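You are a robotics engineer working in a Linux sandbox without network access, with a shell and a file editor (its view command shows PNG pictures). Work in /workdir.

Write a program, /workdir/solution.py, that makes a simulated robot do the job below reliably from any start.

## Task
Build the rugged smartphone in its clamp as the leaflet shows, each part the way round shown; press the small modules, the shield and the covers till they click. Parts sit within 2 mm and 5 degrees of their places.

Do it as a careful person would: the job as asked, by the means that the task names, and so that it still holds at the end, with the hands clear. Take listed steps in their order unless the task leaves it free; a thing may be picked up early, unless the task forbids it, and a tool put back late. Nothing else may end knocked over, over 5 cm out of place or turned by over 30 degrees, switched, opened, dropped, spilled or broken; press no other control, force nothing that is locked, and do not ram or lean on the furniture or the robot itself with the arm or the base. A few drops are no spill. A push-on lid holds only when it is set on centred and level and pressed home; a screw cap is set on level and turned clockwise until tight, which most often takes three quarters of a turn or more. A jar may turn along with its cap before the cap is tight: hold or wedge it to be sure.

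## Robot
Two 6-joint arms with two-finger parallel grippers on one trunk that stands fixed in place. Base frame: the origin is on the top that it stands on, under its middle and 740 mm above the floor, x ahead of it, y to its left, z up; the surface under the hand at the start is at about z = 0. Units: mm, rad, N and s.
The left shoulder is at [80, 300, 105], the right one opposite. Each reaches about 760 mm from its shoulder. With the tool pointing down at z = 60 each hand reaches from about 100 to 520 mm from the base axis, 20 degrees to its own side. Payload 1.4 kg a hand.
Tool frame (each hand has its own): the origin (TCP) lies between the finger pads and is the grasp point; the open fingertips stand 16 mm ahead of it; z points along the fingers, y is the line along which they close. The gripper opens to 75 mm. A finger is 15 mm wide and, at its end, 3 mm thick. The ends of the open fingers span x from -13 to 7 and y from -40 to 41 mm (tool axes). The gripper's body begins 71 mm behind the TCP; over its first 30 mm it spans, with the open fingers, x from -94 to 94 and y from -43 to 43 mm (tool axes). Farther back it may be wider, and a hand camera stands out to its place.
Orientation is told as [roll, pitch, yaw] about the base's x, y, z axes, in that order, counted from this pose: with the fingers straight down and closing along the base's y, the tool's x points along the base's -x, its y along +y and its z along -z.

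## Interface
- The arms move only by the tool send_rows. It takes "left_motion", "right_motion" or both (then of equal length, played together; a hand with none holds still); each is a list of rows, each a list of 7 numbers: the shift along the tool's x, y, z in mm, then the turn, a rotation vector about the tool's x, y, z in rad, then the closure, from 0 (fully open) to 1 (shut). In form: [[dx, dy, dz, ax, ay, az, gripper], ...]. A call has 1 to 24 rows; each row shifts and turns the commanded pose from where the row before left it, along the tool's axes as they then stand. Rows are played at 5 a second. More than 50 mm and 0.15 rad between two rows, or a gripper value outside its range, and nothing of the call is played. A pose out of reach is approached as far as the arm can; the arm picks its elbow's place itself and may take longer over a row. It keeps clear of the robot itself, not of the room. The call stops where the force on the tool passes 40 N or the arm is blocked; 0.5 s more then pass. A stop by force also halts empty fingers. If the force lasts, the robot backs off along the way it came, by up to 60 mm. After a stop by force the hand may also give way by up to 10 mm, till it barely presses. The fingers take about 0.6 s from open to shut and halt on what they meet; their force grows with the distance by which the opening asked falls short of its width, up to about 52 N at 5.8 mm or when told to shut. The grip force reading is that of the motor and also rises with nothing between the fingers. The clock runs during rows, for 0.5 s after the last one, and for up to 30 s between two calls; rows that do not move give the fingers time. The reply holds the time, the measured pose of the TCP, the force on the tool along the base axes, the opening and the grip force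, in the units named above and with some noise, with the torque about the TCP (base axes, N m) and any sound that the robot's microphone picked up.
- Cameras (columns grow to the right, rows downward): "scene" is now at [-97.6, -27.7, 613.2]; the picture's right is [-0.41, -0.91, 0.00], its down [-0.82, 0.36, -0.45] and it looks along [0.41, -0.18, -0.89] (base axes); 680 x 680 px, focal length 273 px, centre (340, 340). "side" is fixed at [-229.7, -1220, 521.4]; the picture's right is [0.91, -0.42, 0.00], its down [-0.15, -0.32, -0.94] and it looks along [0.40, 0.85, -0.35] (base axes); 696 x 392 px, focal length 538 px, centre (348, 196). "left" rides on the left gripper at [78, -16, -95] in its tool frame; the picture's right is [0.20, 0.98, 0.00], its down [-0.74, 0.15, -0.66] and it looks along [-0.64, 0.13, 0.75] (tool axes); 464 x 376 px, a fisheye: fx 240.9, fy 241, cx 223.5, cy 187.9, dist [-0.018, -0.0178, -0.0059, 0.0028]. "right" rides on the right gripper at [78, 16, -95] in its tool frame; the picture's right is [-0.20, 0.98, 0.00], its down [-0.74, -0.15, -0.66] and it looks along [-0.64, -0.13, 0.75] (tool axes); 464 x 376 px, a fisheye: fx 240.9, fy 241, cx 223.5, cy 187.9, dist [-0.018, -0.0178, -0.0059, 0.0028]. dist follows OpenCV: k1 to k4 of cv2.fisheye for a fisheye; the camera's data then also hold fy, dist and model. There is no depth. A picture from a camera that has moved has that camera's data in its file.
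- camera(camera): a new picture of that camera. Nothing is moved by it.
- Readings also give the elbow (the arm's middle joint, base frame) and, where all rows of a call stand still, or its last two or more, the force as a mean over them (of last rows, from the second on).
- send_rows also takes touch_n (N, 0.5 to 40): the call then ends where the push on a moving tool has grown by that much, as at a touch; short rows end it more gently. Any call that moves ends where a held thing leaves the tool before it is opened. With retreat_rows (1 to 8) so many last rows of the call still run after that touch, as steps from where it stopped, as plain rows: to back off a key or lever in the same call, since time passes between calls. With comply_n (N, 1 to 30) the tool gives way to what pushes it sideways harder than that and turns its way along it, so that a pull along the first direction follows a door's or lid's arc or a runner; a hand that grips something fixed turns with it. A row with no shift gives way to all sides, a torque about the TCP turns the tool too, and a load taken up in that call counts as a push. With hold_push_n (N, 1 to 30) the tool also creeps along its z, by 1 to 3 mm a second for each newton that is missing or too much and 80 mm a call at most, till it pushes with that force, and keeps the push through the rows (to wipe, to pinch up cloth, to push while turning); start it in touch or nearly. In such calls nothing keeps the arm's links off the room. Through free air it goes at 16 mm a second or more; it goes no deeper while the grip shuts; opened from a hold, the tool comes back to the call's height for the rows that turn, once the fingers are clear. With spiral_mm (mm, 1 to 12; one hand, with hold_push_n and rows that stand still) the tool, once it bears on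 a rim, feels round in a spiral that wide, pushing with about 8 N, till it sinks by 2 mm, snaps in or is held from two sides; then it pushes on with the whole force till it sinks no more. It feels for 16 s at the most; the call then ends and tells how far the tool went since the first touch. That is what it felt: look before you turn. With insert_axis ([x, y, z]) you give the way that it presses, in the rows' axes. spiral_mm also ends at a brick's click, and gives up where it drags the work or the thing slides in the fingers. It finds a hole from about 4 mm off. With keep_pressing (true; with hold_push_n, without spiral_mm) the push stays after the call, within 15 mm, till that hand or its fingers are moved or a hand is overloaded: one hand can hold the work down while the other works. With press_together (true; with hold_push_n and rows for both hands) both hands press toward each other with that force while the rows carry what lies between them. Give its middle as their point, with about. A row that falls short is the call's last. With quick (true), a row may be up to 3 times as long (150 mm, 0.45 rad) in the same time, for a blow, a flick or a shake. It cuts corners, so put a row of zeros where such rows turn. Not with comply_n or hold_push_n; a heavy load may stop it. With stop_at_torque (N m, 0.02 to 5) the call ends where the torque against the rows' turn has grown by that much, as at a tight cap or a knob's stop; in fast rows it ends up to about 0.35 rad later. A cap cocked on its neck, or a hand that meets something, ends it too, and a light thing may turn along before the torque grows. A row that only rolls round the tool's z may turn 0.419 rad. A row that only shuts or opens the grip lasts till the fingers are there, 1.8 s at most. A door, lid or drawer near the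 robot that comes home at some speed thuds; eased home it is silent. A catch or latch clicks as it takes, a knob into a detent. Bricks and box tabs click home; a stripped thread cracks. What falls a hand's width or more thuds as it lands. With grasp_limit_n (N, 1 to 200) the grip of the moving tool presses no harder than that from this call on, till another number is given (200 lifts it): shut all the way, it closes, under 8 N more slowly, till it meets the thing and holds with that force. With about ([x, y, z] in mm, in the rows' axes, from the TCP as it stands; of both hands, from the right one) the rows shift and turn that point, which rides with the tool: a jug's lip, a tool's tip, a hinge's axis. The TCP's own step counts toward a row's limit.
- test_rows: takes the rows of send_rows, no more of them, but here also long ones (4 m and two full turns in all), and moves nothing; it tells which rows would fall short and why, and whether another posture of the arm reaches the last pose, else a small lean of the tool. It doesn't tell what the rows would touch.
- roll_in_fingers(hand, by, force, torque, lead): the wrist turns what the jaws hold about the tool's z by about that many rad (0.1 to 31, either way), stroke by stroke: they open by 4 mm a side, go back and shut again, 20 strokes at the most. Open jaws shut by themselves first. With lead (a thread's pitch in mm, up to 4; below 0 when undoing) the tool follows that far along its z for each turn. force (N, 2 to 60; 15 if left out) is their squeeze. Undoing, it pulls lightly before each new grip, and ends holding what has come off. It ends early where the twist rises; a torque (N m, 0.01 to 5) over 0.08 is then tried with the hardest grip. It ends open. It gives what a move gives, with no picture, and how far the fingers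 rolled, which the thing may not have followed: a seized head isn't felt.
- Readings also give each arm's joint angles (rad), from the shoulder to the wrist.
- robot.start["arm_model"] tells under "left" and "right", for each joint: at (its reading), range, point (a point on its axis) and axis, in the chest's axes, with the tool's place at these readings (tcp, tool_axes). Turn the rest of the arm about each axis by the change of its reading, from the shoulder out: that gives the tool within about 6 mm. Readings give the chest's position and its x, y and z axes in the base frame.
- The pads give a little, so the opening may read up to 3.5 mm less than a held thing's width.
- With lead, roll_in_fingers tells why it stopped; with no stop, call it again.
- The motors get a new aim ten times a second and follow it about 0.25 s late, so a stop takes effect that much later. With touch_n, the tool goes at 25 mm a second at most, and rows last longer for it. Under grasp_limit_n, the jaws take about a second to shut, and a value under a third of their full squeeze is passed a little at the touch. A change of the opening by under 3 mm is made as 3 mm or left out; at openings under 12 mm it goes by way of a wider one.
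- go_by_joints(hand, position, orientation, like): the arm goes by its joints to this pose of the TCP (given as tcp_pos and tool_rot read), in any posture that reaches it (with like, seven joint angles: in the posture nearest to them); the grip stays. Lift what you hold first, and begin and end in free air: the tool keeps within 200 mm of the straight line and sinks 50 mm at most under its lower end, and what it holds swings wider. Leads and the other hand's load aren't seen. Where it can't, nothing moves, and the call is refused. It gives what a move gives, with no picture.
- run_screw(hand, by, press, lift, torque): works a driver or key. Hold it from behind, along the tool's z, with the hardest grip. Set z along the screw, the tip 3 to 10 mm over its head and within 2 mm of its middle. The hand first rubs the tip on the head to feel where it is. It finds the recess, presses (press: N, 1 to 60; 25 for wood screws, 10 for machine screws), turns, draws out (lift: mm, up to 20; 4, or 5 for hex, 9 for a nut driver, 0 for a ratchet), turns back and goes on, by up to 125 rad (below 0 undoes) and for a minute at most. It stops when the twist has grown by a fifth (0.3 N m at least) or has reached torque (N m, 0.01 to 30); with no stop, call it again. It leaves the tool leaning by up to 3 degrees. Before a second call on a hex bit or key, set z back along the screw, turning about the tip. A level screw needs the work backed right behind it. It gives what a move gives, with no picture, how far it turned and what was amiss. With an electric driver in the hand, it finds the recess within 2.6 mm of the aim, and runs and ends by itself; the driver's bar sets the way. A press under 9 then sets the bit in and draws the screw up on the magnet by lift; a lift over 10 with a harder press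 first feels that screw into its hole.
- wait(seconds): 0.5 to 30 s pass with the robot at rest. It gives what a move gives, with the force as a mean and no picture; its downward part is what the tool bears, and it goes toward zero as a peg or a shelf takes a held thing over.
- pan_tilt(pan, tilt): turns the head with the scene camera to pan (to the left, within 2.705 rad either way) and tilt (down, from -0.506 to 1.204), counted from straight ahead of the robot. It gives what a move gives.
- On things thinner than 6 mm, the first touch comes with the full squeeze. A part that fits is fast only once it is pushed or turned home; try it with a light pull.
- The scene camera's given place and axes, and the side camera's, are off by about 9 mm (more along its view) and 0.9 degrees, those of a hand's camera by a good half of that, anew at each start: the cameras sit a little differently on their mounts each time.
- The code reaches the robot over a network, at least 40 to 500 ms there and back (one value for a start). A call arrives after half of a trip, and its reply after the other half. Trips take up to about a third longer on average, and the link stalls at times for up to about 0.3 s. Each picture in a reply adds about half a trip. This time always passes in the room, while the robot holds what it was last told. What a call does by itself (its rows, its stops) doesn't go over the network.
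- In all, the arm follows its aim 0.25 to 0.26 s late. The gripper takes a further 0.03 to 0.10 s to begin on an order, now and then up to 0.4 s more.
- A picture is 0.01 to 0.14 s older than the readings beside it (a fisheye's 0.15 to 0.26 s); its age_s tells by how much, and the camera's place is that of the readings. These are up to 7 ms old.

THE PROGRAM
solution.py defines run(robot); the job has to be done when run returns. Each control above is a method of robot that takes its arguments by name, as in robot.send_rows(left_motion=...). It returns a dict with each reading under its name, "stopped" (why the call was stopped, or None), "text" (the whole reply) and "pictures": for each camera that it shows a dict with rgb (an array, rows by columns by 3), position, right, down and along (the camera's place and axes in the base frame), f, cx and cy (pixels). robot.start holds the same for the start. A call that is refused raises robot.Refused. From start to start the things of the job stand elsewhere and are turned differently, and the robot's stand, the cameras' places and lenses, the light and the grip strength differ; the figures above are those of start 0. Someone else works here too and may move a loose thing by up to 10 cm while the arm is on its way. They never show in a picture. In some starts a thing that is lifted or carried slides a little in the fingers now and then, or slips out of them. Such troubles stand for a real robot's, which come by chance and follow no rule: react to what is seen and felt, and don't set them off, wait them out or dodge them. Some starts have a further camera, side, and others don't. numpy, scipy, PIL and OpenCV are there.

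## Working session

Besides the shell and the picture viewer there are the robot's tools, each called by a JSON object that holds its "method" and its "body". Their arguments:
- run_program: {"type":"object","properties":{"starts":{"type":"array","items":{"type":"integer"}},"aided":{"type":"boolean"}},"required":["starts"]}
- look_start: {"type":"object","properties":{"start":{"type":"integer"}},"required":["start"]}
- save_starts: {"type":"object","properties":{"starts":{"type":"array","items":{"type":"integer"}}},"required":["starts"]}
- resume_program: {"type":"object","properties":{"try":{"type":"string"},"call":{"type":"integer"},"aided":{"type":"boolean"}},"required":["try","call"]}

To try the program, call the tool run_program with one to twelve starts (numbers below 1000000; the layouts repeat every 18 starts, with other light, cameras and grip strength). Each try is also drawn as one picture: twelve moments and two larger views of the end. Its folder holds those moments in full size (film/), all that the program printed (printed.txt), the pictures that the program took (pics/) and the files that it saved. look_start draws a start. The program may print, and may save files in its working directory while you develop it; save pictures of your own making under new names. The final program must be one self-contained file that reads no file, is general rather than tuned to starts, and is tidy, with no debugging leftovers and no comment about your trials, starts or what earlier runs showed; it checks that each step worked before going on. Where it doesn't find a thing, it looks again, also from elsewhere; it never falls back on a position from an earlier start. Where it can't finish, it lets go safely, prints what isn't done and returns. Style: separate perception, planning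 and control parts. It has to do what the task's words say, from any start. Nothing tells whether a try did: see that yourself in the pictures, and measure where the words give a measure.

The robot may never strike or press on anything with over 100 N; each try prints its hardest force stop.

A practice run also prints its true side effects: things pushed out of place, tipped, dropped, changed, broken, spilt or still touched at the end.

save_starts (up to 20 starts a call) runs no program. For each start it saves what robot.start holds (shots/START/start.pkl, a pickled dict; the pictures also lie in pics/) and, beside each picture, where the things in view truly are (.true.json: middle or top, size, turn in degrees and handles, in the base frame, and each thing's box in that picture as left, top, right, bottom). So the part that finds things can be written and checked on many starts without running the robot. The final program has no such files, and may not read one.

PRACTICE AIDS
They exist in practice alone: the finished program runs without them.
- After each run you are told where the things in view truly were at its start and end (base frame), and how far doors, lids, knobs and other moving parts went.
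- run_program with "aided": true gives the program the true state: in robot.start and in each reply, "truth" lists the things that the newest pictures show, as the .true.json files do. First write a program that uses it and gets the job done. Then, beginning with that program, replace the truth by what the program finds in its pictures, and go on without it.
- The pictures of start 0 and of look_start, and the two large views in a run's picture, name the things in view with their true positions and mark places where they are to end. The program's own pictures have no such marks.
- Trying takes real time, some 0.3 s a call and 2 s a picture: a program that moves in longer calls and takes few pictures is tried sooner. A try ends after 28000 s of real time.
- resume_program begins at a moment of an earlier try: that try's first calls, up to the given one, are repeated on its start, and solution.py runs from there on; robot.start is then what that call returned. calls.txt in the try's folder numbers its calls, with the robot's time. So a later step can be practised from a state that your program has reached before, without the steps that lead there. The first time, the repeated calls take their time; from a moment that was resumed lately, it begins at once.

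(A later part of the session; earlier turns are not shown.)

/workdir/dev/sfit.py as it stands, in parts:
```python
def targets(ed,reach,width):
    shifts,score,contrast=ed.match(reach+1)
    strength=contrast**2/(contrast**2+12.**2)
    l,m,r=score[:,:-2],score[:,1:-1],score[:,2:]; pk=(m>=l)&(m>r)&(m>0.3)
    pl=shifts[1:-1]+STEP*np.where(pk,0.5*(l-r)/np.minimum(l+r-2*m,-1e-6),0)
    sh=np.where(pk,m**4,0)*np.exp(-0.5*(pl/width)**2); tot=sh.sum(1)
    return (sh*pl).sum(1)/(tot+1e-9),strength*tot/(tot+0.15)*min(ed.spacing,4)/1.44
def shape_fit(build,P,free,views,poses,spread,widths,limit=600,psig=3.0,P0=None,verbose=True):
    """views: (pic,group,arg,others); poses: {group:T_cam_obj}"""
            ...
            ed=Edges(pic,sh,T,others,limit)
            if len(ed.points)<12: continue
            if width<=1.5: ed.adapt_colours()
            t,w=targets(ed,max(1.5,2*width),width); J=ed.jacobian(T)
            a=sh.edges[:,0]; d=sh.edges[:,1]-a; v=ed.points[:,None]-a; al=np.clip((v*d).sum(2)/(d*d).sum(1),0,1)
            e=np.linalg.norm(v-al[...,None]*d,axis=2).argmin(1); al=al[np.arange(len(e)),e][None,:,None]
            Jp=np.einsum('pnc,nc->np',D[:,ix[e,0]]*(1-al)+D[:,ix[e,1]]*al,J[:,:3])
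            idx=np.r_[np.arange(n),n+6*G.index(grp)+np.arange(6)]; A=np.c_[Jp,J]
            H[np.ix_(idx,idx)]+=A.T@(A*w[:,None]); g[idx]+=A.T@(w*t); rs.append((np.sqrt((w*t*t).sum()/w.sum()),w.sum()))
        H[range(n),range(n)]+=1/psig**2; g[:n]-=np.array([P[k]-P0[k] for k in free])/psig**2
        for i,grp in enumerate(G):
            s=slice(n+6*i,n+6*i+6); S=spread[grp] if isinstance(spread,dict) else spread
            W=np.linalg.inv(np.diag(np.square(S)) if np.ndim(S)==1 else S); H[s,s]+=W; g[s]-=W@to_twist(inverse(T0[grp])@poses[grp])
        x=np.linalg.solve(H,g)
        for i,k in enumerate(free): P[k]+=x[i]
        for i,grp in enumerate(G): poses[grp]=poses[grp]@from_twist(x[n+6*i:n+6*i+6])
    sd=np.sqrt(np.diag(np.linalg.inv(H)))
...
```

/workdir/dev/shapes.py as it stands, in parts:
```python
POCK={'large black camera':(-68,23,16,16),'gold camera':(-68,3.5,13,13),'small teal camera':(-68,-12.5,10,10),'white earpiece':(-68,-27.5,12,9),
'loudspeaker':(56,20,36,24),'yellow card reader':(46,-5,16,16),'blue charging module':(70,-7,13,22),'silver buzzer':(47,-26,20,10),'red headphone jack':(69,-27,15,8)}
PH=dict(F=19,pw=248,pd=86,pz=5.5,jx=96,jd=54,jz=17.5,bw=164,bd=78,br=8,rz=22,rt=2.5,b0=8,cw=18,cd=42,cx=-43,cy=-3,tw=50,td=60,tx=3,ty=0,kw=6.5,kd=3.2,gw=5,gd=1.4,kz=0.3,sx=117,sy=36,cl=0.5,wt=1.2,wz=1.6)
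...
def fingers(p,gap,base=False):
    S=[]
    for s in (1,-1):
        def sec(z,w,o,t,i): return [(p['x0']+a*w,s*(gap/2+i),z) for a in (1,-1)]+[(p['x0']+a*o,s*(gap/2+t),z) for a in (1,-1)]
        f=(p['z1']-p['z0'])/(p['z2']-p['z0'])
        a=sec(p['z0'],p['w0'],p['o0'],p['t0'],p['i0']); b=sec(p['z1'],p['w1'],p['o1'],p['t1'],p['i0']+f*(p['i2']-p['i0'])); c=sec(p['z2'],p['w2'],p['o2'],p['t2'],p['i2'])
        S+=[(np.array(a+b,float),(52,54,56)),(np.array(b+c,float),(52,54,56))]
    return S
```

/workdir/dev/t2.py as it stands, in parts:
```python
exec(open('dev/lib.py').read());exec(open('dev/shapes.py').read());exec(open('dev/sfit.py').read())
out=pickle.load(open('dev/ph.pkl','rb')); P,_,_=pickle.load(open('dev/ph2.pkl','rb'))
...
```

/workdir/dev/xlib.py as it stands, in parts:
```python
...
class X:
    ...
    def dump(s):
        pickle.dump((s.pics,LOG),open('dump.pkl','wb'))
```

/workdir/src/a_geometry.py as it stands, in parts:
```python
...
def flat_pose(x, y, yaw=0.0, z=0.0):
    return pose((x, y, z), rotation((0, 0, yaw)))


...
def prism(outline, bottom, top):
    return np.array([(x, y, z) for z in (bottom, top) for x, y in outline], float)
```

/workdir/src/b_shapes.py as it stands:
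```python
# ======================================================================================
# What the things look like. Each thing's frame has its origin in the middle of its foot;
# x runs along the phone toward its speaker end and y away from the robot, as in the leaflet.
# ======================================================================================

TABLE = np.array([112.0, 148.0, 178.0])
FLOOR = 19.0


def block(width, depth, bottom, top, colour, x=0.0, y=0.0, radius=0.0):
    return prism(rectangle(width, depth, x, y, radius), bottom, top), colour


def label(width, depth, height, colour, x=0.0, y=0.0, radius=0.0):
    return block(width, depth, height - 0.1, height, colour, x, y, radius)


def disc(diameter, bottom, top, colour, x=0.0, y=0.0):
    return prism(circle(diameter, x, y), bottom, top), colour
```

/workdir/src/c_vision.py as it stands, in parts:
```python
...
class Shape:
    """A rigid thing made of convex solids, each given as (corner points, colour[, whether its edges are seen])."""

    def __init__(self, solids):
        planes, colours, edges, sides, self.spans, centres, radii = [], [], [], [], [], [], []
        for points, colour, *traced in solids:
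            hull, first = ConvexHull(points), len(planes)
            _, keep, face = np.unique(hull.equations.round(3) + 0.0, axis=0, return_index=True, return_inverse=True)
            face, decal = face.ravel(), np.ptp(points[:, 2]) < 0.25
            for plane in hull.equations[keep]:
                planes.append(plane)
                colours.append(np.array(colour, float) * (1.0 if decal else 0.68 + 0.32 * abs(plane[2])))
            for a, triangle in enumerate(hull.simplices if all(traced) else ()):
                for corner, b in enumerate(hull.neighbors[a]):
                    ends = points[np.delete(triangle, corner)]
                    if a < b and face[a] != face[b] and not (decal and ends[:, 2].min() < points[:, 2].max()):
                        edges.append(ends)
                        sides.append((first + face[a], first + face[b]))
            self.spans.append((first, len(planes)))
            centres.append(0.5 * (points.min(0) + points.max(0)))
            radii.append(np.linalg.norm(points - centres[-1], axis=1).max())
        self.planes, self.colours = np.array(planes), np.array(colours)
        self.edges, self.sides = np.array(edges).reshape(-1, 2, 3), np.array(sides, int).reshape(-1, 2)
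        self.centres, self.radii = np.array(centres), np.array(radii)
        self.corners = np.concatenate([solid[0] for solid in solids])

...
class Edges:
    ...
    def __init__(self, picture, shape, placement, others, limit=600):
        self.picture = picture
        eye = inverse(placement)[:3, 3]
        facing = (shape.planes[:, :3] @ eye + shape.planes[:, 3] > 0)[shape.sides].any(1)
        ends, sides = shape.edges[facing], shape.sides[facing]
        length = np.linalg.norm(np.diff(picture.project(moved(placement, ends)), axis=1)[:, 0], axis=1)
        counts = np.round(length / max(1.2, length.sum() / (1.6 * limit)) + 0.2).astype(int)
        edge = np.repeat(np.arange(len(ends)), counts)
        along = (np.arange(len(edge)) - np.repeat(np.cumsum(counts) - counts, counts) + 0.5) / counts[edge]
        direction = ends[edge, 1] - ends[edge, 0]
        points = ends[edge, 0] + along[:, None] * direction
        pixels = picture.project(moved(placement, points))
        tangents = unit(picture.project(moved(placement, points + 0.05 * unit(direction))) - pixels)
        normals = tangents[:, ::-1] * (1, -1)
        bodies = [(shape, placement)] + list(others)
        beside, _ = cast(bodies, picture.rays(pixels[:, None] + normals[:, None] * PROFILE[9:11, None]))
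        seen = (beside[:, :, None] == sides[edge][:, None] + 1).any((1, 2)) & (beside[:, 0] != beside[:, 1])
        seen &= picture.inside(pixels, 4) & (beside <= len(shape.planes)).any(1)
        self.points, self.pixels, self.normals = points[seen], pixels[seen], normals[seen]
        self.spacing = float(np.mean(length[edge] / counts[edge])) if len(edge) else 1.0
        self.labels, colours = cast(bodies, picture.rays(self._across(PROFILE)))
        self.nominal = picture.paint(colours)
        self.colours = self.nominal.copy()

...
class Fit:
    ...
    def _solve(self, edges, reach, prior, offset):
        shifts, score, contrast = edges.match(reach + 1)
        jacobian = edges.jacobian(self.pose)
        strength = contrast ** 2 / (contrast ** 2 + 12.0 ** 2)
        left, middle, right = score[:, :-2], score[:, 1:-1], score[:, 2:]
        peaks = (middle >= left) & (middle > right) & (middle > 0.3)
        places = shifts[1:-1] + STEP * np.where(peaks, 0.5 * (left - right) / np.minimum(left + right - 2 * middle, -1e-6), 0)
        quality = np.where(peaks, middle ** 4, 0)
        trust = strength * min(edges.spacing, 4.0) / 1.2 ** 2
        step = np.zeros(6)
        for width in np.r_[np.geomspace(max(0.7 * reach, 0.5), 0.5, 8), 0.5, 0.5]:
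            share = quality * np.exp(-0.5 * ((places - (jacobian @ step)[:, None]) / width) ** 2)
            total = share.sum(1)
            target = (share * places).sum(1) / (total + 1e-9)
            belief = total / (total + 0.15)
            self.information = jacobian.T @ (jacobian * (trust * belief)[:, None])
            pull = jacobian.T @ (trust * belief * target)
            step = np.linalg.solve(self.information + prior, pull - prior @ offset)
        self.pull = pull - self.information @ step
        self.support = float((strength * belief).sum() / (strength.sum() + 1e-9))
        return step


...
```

View /workdir/dev/v/z0.png

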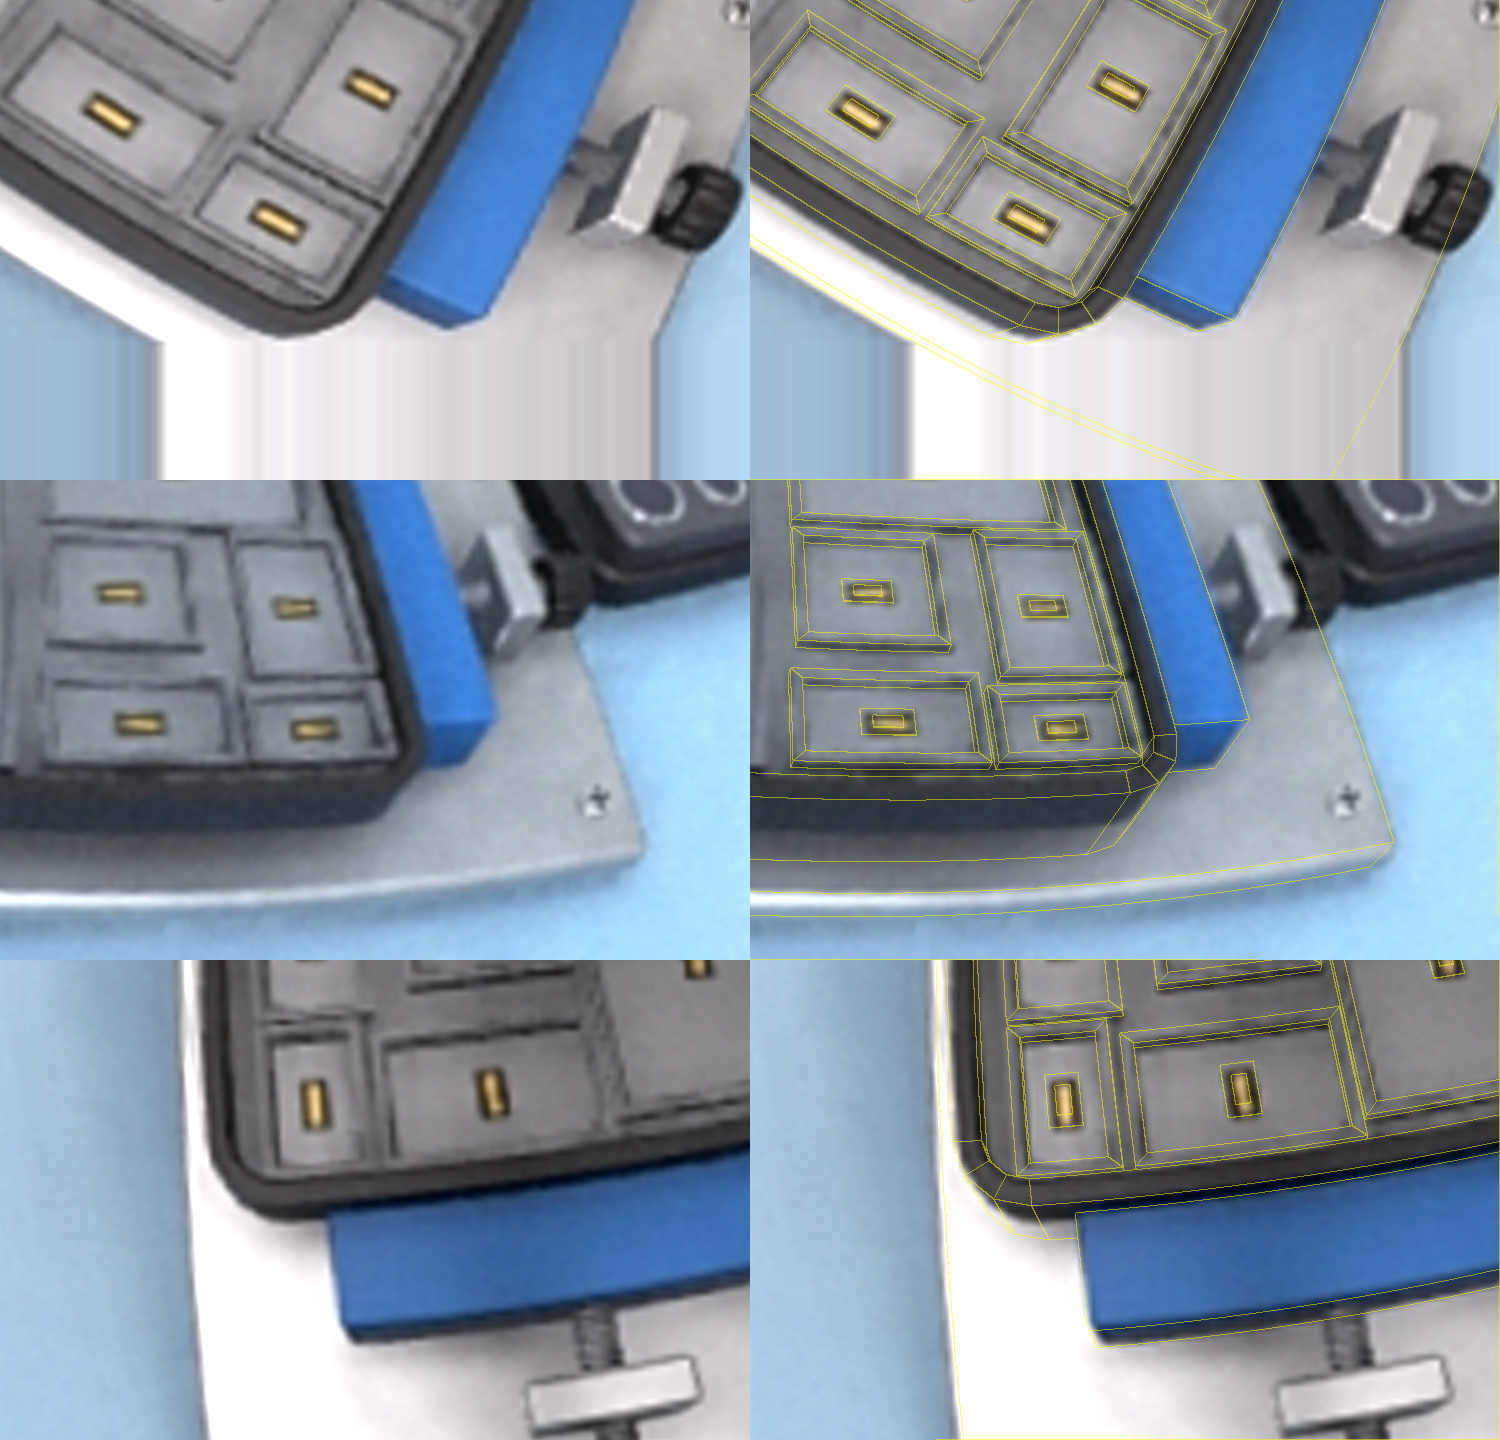

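```bash
cd /workdir; export OMP_NUM_THREADS=1 OPENBLAS_NUM_THREADS=1; python3 - <<'E'
s=open('src/c_vision.py').read()
s=s.replace('each given as (corner points, colour[, whether its edges are seen])','each given as (corner points, colour, trust in its edges)')
s=s.replace("planes, colours, edges, sides, self.spans, centres, radii = [], [], [], [], [], [], []","planes, colours, edges, sides, trusts, self.spans, centres, radii = [], [], [], [], [], [], [], []")
s=s.replace("for points, colour, *traced in solids:","for points, colour, trust in solids:")
s=s.replace("hull.simplices if all(traced) else ()","hull.simplices if trust else ()")
s=s.replace("                        sides.append((first + face[a], first + face[b]))\n","                        sides.append((first + face[a], first + face[b]))\n                        trusts.append(trust)\n")
s=s.replace("self.centres, self.radii = np.array(centres), np.array(radii)","self.centres, self.radii, self.trust = np.array(centres), np.array(radii), np.array(trusts)")
s=s.replace("        self.spacing = float","        self.trust = shape.trust[facing][edge][seen]\n        self.spacing = float")
s=s.replace("strength = contrast ** 2 / (contrast ** 2 + 12.0 ** 2)","strength = edges.trust * contrast ** 2 / (contrast ** 2 + 12.0 ** 2)")
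open('src/c_vision.py','w').write(s)
s=open('dev/sfit.py').read()
s=s.replace("strength=contrast**2","strength=ed.trust*contrast**2")
s=s.replace("rs.append((np.sqrt","DBG.append((width,ed.points,t,w,J,e)); rs.append((np.sqrt").replace("def targets","DBG=[]\ndef targets")
open('dev/sfit.py','w').write(s)
s=open('src/b_shapes.py').read()
s=s[:s.index('def block')].replace('19.0','18.0')+'''def solid(outline, bottom, top, colour, trust=1.0):
    return prism(outline, bottom, top), colour, trust


def label(outline, height, colour, trust=1.0):
    return solid(outline, height - 0.1, height, colour, trust)


def ring(outer, inner, bottom, top, colour, trust=1.0):
    return [solid([outer[i - 1], outer[i], inner[i], inner[i - 1]], bottom, top, colour, trust) for i in range(len(outer))]


'''
open('src/b_shapes.py','w').write(s)
s=open('dev/shapes.py').read()
s=s[:s.index('PH=dict')]+'''PH=dict(F=18,pw=246,pd=86,pz=6,jx=96.5,jd=54,jz=17.6,bw=165,bd=78.6,br=8,rz=21.8,rt=3.1,b0=13,cw=18,cd=42,cx=-43,cy=-3,tw=50,td=60,tx=3,ty=0,kw=6.6,kd=3.4,gw=5,gd=1.6,kz=0.3,cl=0.7,wt=1.2,wz=1.6)
R_=rectangle
def phone(p,walls=1):
    globals().update({'_'+k:v for k,v in p.items()})
    S=[solid(R_(_pw,_pd),0,_pz,(150,150,152),0.15)]
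    S+=[solid(R_(14,_jd,s*(_jx-7)),_pz,_jz,(42,88,158)) for s in (1,-1)]
    S+=[solid(R_(_bw-2*_rt,_bd-2*_rt,radius=_br-_rt),_b0,_F,(100,102,107),0)]
    S+=ring(R_(_bw,_bd,radius=_br),R_(_bw-2*_rt,_bd-2*_rt,radius=_br-_rt),_b0,_rz,(45,46,48),0.4)
    S+=[label(R_(_cw,_cd,_cx,_cy,1.5),_F+0.1,(152,92,50)),label(R_(_tw,_td,_tx,_ty,1.5),_F+0.1,(57,59,65))]
    S+=[solid(R_(5,16,107),_pz,22,(150,150,152),0),solid(R_(8,12,118),11,23,(40,40,40),0)]
    for i,(n,(x,y,w,d)) in enumerate(POCK.items()):
        x=x+p.get(f'x{i}',0);y=y+p.get(f'y{i}',0)
        S+=[label(R_(_kw,_kd,x,y),_F+_kz,(45,45,45)),label(R_(_gw,_gd,x,y),_F+_kz+.1,(190,165,90))]
        if walls>1: S+=ring(R_(w+2*_cl+2*_wt,d+2*_cl+2*_wt,x,y),R_(w+2*_cl,d+2*_cl,x,y),_F,_F+_wz,(92,94,99),1)
    return S
'''+s[s.index('FI=dict'):].replace("(52,54,56))","(52,54,56),1)")
open('dev/shapes.py','w').write(s)
E
cat > dev/t.py <<'E'
exec(open('dev/lib.py').read());exec(open('dev/shapes.py').read());exec(open('dev/sfit.py').read())
out=pickle.load(open('dev/ph.pkl','rb')); FP,fposes=pickle.load(open('dev/fing2.pkl','rb')); fs=Shape(fingers(FP,75))
good=[o for o in out if o[5]>0.47 and np.linalg.norm(o[4][:3,3])<260 and o[6]>300]; print(len(good))
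views=[(o[2],i,0,[(fs,fposes[o[:2]])]) for i,o in enumerate(good)]; poses={i:o[4]@flat_pose(0,0,0,1) for i,o in enumerate(good)}
P=dict(PH,**{f'{a}{i}':0 for a in 'xy' for i in range(9)})
free=[k for k in P if k not in ('F','x0','y0','x6','y6','cl','wt','wz')]
P,poses=shape_fit(lambda p,a:phone(p,0),P,free,views,poses,[5,5,5,.05,.05,.05],[2,1.5,1,.7,.5,.5,.5],limit=900)
sh=Shape(phone(P,0)); D=DBG[-len(views):]; e=np.concatenate([d[5] for d in D]); t=np.concatenate([d[2] for d in D]); w=np.concatenate([d[3] for d in D]); J=np.concatenate([d[4] for d in D])
for k in np.argsort(-np.bincount(e,w))[:34]:
    m=e==k; print(sh.edges[k].ravel().round(1).tolist(),'w %d n %d rms %.2f'%(w[m].sum(),m.sum(),np.sqrt((w*t*t)[m].sum()/w[m].sum())),np.linalg.solve(J[m,:3].T@(J[m,:3]*w[m,None])+5*np.eye(3),J[m,:3].T@(w*t)[m]))
P,poses=shape_fit(lambda p,a:phone(p,2),P,['cl','wt','wz'],views[::3],{i:poses[i] for i in list(poses)[::3]},[.1,.1,.1,.001,.001,.001],[.5,.4,.4,.4],limit=3000)
pickle.dump((P,0,0),open('dev/ph2.pkl','wb'))
E
time python3 dev/t.py
```

```text
113
rms 0.296 pw=245.40(0.16) pd=86.92(0.05) pz=6.72(0.05) jx=96.18(0.04) jd=53.75(0.04) jz=17.86(0.03) bw=164.53(0.07) bd=78.12(0.04) br=7.93(0.04) rz=21.99(0.02) rt=3.01(0.01) b0=13.96(0.06) cw=17.83(0.02) cd=41.89(0.04) cx=-42.97(0.03) cy=-3.03(0.02) tw=49.73(0.03) td=59.85(0.03) tx=3.12(0.02) ty=-0.04(0.01) kw=6.63(0.04) kd=3.78(0.03) gw=3.79(0.05) gd=1.70(0.04) kz=0.14(0.03) x1=-0.09(0.05) x2=-0.05(0.06) x3=-0.11(0.06) x4=0.22(0.05) x5=0.17(0.04) x7=0.15(0.05) x8=0.19(0.05) y1=-0.01(0.04) y2=-0.06(0.03) y3=-0.08(0.04) y4=0.06(0.04) y5=-0.04(0.03) y7=-0.05(0.04) y8=-0.07(0.04)
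[-21.7, 28.4, 18.1, -21.7, -28.5, 18.1] w 3597 n 2722 rms 0.24 [-0.02 -0.    0.01]
[-74.3, 39.1, 22.0, 74.3, 39.1, 22.0] w 3498 n 5394 rms 0.18 [-0.   -0.01  0.08]
[28.0, -28.5, 18.1, 28.0, 28.4, 18.1] w 3283 n 2537 rms 0.23 [0.03 0.   0.04]
[-20.2, -30.0, 18.1, 26.5, -30.0, 18.1] w 3010 n 2051 rms 0.13 [ 0.   -0.03 -0.04]
[74.3, -39.1, 22.0, -74.3, -39.1, 22.0] w 2890 n 5984 rms 0.28 [-0.    0.   -0.11]
[26.5, 29.9, 18.1, -20.2, 29.9, 18.1] w 2797 n 1953 rms 0.20 [ 0.    0.14 -0.24]
[-96.2, -26.9, 17.9, -96.2, 26.9, 17.9] w 2748 n 2020 rms 0.20 [ 0.05 -0.    0.02]
[-74.3, -36.1, 22.0, 74.3, -36.1, 22.0] w 2511 n 6040 rms 0.37 [-0.   -0.05  0.06]
[74.3, 36.1, 22.0, -74.3, 36.1, 22.0] w 2387 n 5429 rms 0.33 [-0.   -0.05 -0.01]
[96.2, -26.9, 17.9, 96.2, 26.9, 17.9] w 2124 n 1814 rms 0.30 [-0.13 -0.    0.17]
[-34.1, -22.5, 18.1, -34.1, 16.4, 18.1] w 2077 n 1850 rms 0.32 [ 0.06 -0.    0.11]
[-51.9, 16.4, 18.1, -51.9, -22.5, 18.1] w 2037 n 1740 rms 0.24 [-0.05  0.   -0.05]
[74.3, -39.1, 14.0, -74.3, -39.1, 14.0] w 1637 n 3631 rms 0.30 [-0.    0.04 -0.18]
[-82.3, -31.1, 14.0, -79.3, -31.1, 14.0] w 1408 n 2498 rms 0.27 [-0.04  0.   -0.14]
[-82.3, -31.1, 22.0, -79.3, -31.1, 22.0] w 1296 n 2541 rms 0.34 [ 0.04 -0.    0.1 ]
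[82.3, 31.1, 22.0, 82.3, -31.1, 22.0] w 1195 n 2274 rms 0.29 [ 0.05 -0.   -0.18]
[-122.7, -43.5, 6.7, 122.7, -43.5, 6.7] w 1027 n 7006 rms 0.37 [-0.   -0.07  0.25]
[79.3, -31.1, 22.0, 79.3, 31.1, 22.0] w 959 n 2295 rms 0.44 [-0.   -0.    0.09]
[82.2, -26.9, 17.9, 82.2, 26.9, 17.9] w 870 n 791 rms 0.40 [ 0.39 -0.    0.52]
[-82.2, -26.9, 17.9, -82.2, 26.9, 17.9] w 846 n 687 rms 0.37 [-0.32  0.    0.43]
[-50.4, -24.0, 18.1, -35.6, -24.0, 18.1] w 771 n 637 rms 0.21 [-0.   -0.09 -0.07]
[-35.6, 17.9, 18.1, -50.4, 17.9, 18.1] w 757 n 618 rms 0.19 [0.   0.08 0.  ]
[122.7, -43.5, 0.0, -122.7, -43.5, 0.0] w 668 n 4560 rms 0.41 [ 0.   -0.2   1.35]
[96.2, -26.9, 6.7, 96.2, 26.9, 6.7] w 601 n 495 rms 0.23 [-0.09  0.   -0.19]
[-96.2, -26.9, 6.7, -96.2, 26.9, 6.7] w 586 n 473 rms 0.18 [0.   0.   0.01]
[-96.2, 26.9, 17.9, -82.2, 26.9, 17.9] w 498 n 381 rms 0.26 [-0.    0.09 -0.  ]
[82.2, 26.9, 17.9, 96.2, 26.9, 17.9] w 432 n 338 rms 0.29 [-0.    0.03  0.1 ]
[-96.2, -26.9, 17.9, -82.2, -26.9, 17.9] w 411 n 404 rms 0.29 [-0.   -0.03 -0.17]
[82.2, -26.9, 17.9, 96.2, -26.9, 17.9] w 401 n 399 rms 0.27 [-0.    0.02 -0.15]
[-122.7, 43.5, 6.7, 122.7, 43.5, 6.7] w 266 n 2521 rms 0.40 [-0.   -0.11  0.08]
[-82.2, -26.9, 6.7, -96.2, -26.9, 6.7] w 241 n 181 rms 0.22 [ 0.   -0.05  0.21]
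[96.2, -26.9, 6.7, 82.2, -26.9, 6.7] w 235 n 176 rms 0.22 [0.   0.01 0.09]
[-96.2, -26.9, 17.9, -96.2, -26.9, 6.7] w 201 n 158 rms 0.38 [0.26 0.09 0.  ]
[42.9, -3.2, 18.1, 49.5, -3.2, 18.1] w 180 n 256 rms 0.24 [0.   0.   0.02]
rms 0.289 cl=0.45(0.01) wt=1.40(0.01) wz=1.73(0.01)
real	1m4.663s
user	0m59.465s
sys	0m5.059s
```

```bash
cd /workdir && ls && ls src dev runs && wc -l src/* dev/*.py && cat src/a_geometry.py src/b_shapes.py
```

```text
dev
pics
runs
shots
solution.py
src
start0
dev:
ba.pkl
ba.py
ba2.pkl
cam0.py
e1.py
e2.py
e3.py
e4.py
fing.pkl
fing2.pkl
kin.py
lib.py
ph.pkl
ph2.pkl
ph3.pkl
sfit.py
shapes.py
sheet.py
t.py
t2.py
truth0.py
v
xlib.py

runs:
002_start4
003_start4
004_start1
005_start1
005_start8
006_start1
006_start13
006_start17
006_start6

src:
a_geometry.py
b_shapes.py
c_vision.py
   95 src/a_geometry.py
   21 src/b_shapes.py
  285 src/c_vision.py
   54 dev/ba.py
   24 dev/cam0.py
   21 dev/e1.py
   29 dev/e2.py
   38 dev/e3.py
   40 dev/e4.py
   27 dev/kin.py
   21 dev/lib.py
   47 dev/sfit.py
   26 dev/shapes.py
   11 dev/sheet.py
   12 dev/t.py
    7 dev/t2.py
   18 dev/truth0.py
   39 dev/xlib.py
  815 total
import itertools
import re

import cv2
import numpy as np
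from scipy import ndimage
from scipy.spatial import ConvexHull

# ======================================================================================
# Geometry. Poses are 4 x 4 matrices, twists are [shift in mm, rotation vector in rad].
# ======================================================================================

DEG = np.pi / 180
DOWN = np.diag([-1.0, 1.0, -1.0])


def rotation(vector):
    return cv2.Rodrigues(np.asarray(vector, float))[0]


def rotation_vector(matrix):
    skew = 0.5 * np.array([matrix[2, 1] - matrix[1, 2], matrix[0, 2] - matrix[2, 0], matrix[1, 0] - matrix[0, 1]])
    sine, cosine = np.linalg.norm(skew), 0.5 * (np.trace(matrix) - 1)
    if cosine < -0.9:
        return cv2.Rodrigues(np.ascontiguousarray(matrix))[0].ravel()
    return skew * (np.arctan2(sine, cosine) / sine if sine > 1e-12 else 1.0)


def pose(position=(0, 0, 0), axes=np.eye(3)):
    result = np.eye(4)
    result[:3, :3], result[:3, 3] = axes, position
    return result


def flat_pose(x, y, yaw=0.0, z=0.0):
    return pose((x, y, z), rotation((0, 0, yaw)))


def from_twist(twist):
    return pose(twist[:3], rotation(twist[3:]))


def to_twist(matrix):
    return np.concatenate([matrix[:3, 3], rotation_vector(matrix[:3, :3])])


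def inverse(matrix):
    return pose(-matrix[:3, :3].T @ matrix[:3, 3], matrix[:3, :3].T)


def moved(matrix, points):
    return np.asarray(points) @ matrix[:3, :3].T + matrix[:3, 3]


def shifted(matrix, shift):
    return pose(matrix[:3, 3] + shift, matrix[:3, :3])


def yaw_of(matrix):
    return np.arctan2(matrix[1, 0], matrix[0, 0])


def wrapped(angle, period=2 * np.pi):
    return (angle + period / 2) % period - period / 2


def orthonormal(matrix):
    u, _, v = np.linalg.svd(matrix)
    return u @ v


def unit(vectors):
    return vectors / np.maximum(np.linalg.norm(vectors, axis=-1, keepdims=True), 1e-12)


def rectangle(width, depth, x=0.0, y=0.0, radius=0.0):
    """Outline of a rectangle, with rounded corners if a radius is given."""
    points = []
    for quarter, (sx, sy) in enumerate(((1, 1), (-1, 1), (-1, -1), (1, -1))):
        for angle in (quarter + np.linspace(0, 1, 4 if radius else 1)) * np.pi / 2:
            points.append((x + sx * (width / 2 - radius) + radius * np.cos(angle),
                           y + sy * (depth / 2 - radius) + radius * np.sin(angle)))
    return np.array(points)


def circle(diameter, x=0.0, y=0.0, corners=12):
    angles = (np.arange(corners) + 0.5) * 2 * np.pi / corners
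    radius = diameter / (1 + np.cos(np.pi / corners))
    return np.stack([x + radius * np.cos(angles), y + radius * np.sin(angles)], 1)


def prism(outline, bottom, top):
    return np.array([(x, y, z) for z in (bottom, top) for x, y in outline], float)


# ======================================================================================
# What the things look like. Each thing's frame has its origin in the middle of its foot;
# x runs along the phone toward its speaker end and y away from the robot, as in the leaflet.
# ======================================================================================

TABLE = np.array([112.0, 148.0, 178.0])
FLOOR = 18.0


def solid(outline, bottom, top, colour, trust=1.0):
    return prism(outline, bottom, top), colour, trust


def label(outline, height, colour, trust=1.0):
    return solid(outline, height - 0.1, height, colour, trust)


def ring(outer, inner, bottom, top, colour, trust=1.0):
    return [solid([outer[i - 1], outer[i], inner[i], inner[i - 1]], bottom, top, colour, trust) for i in range(len(outer))]
```

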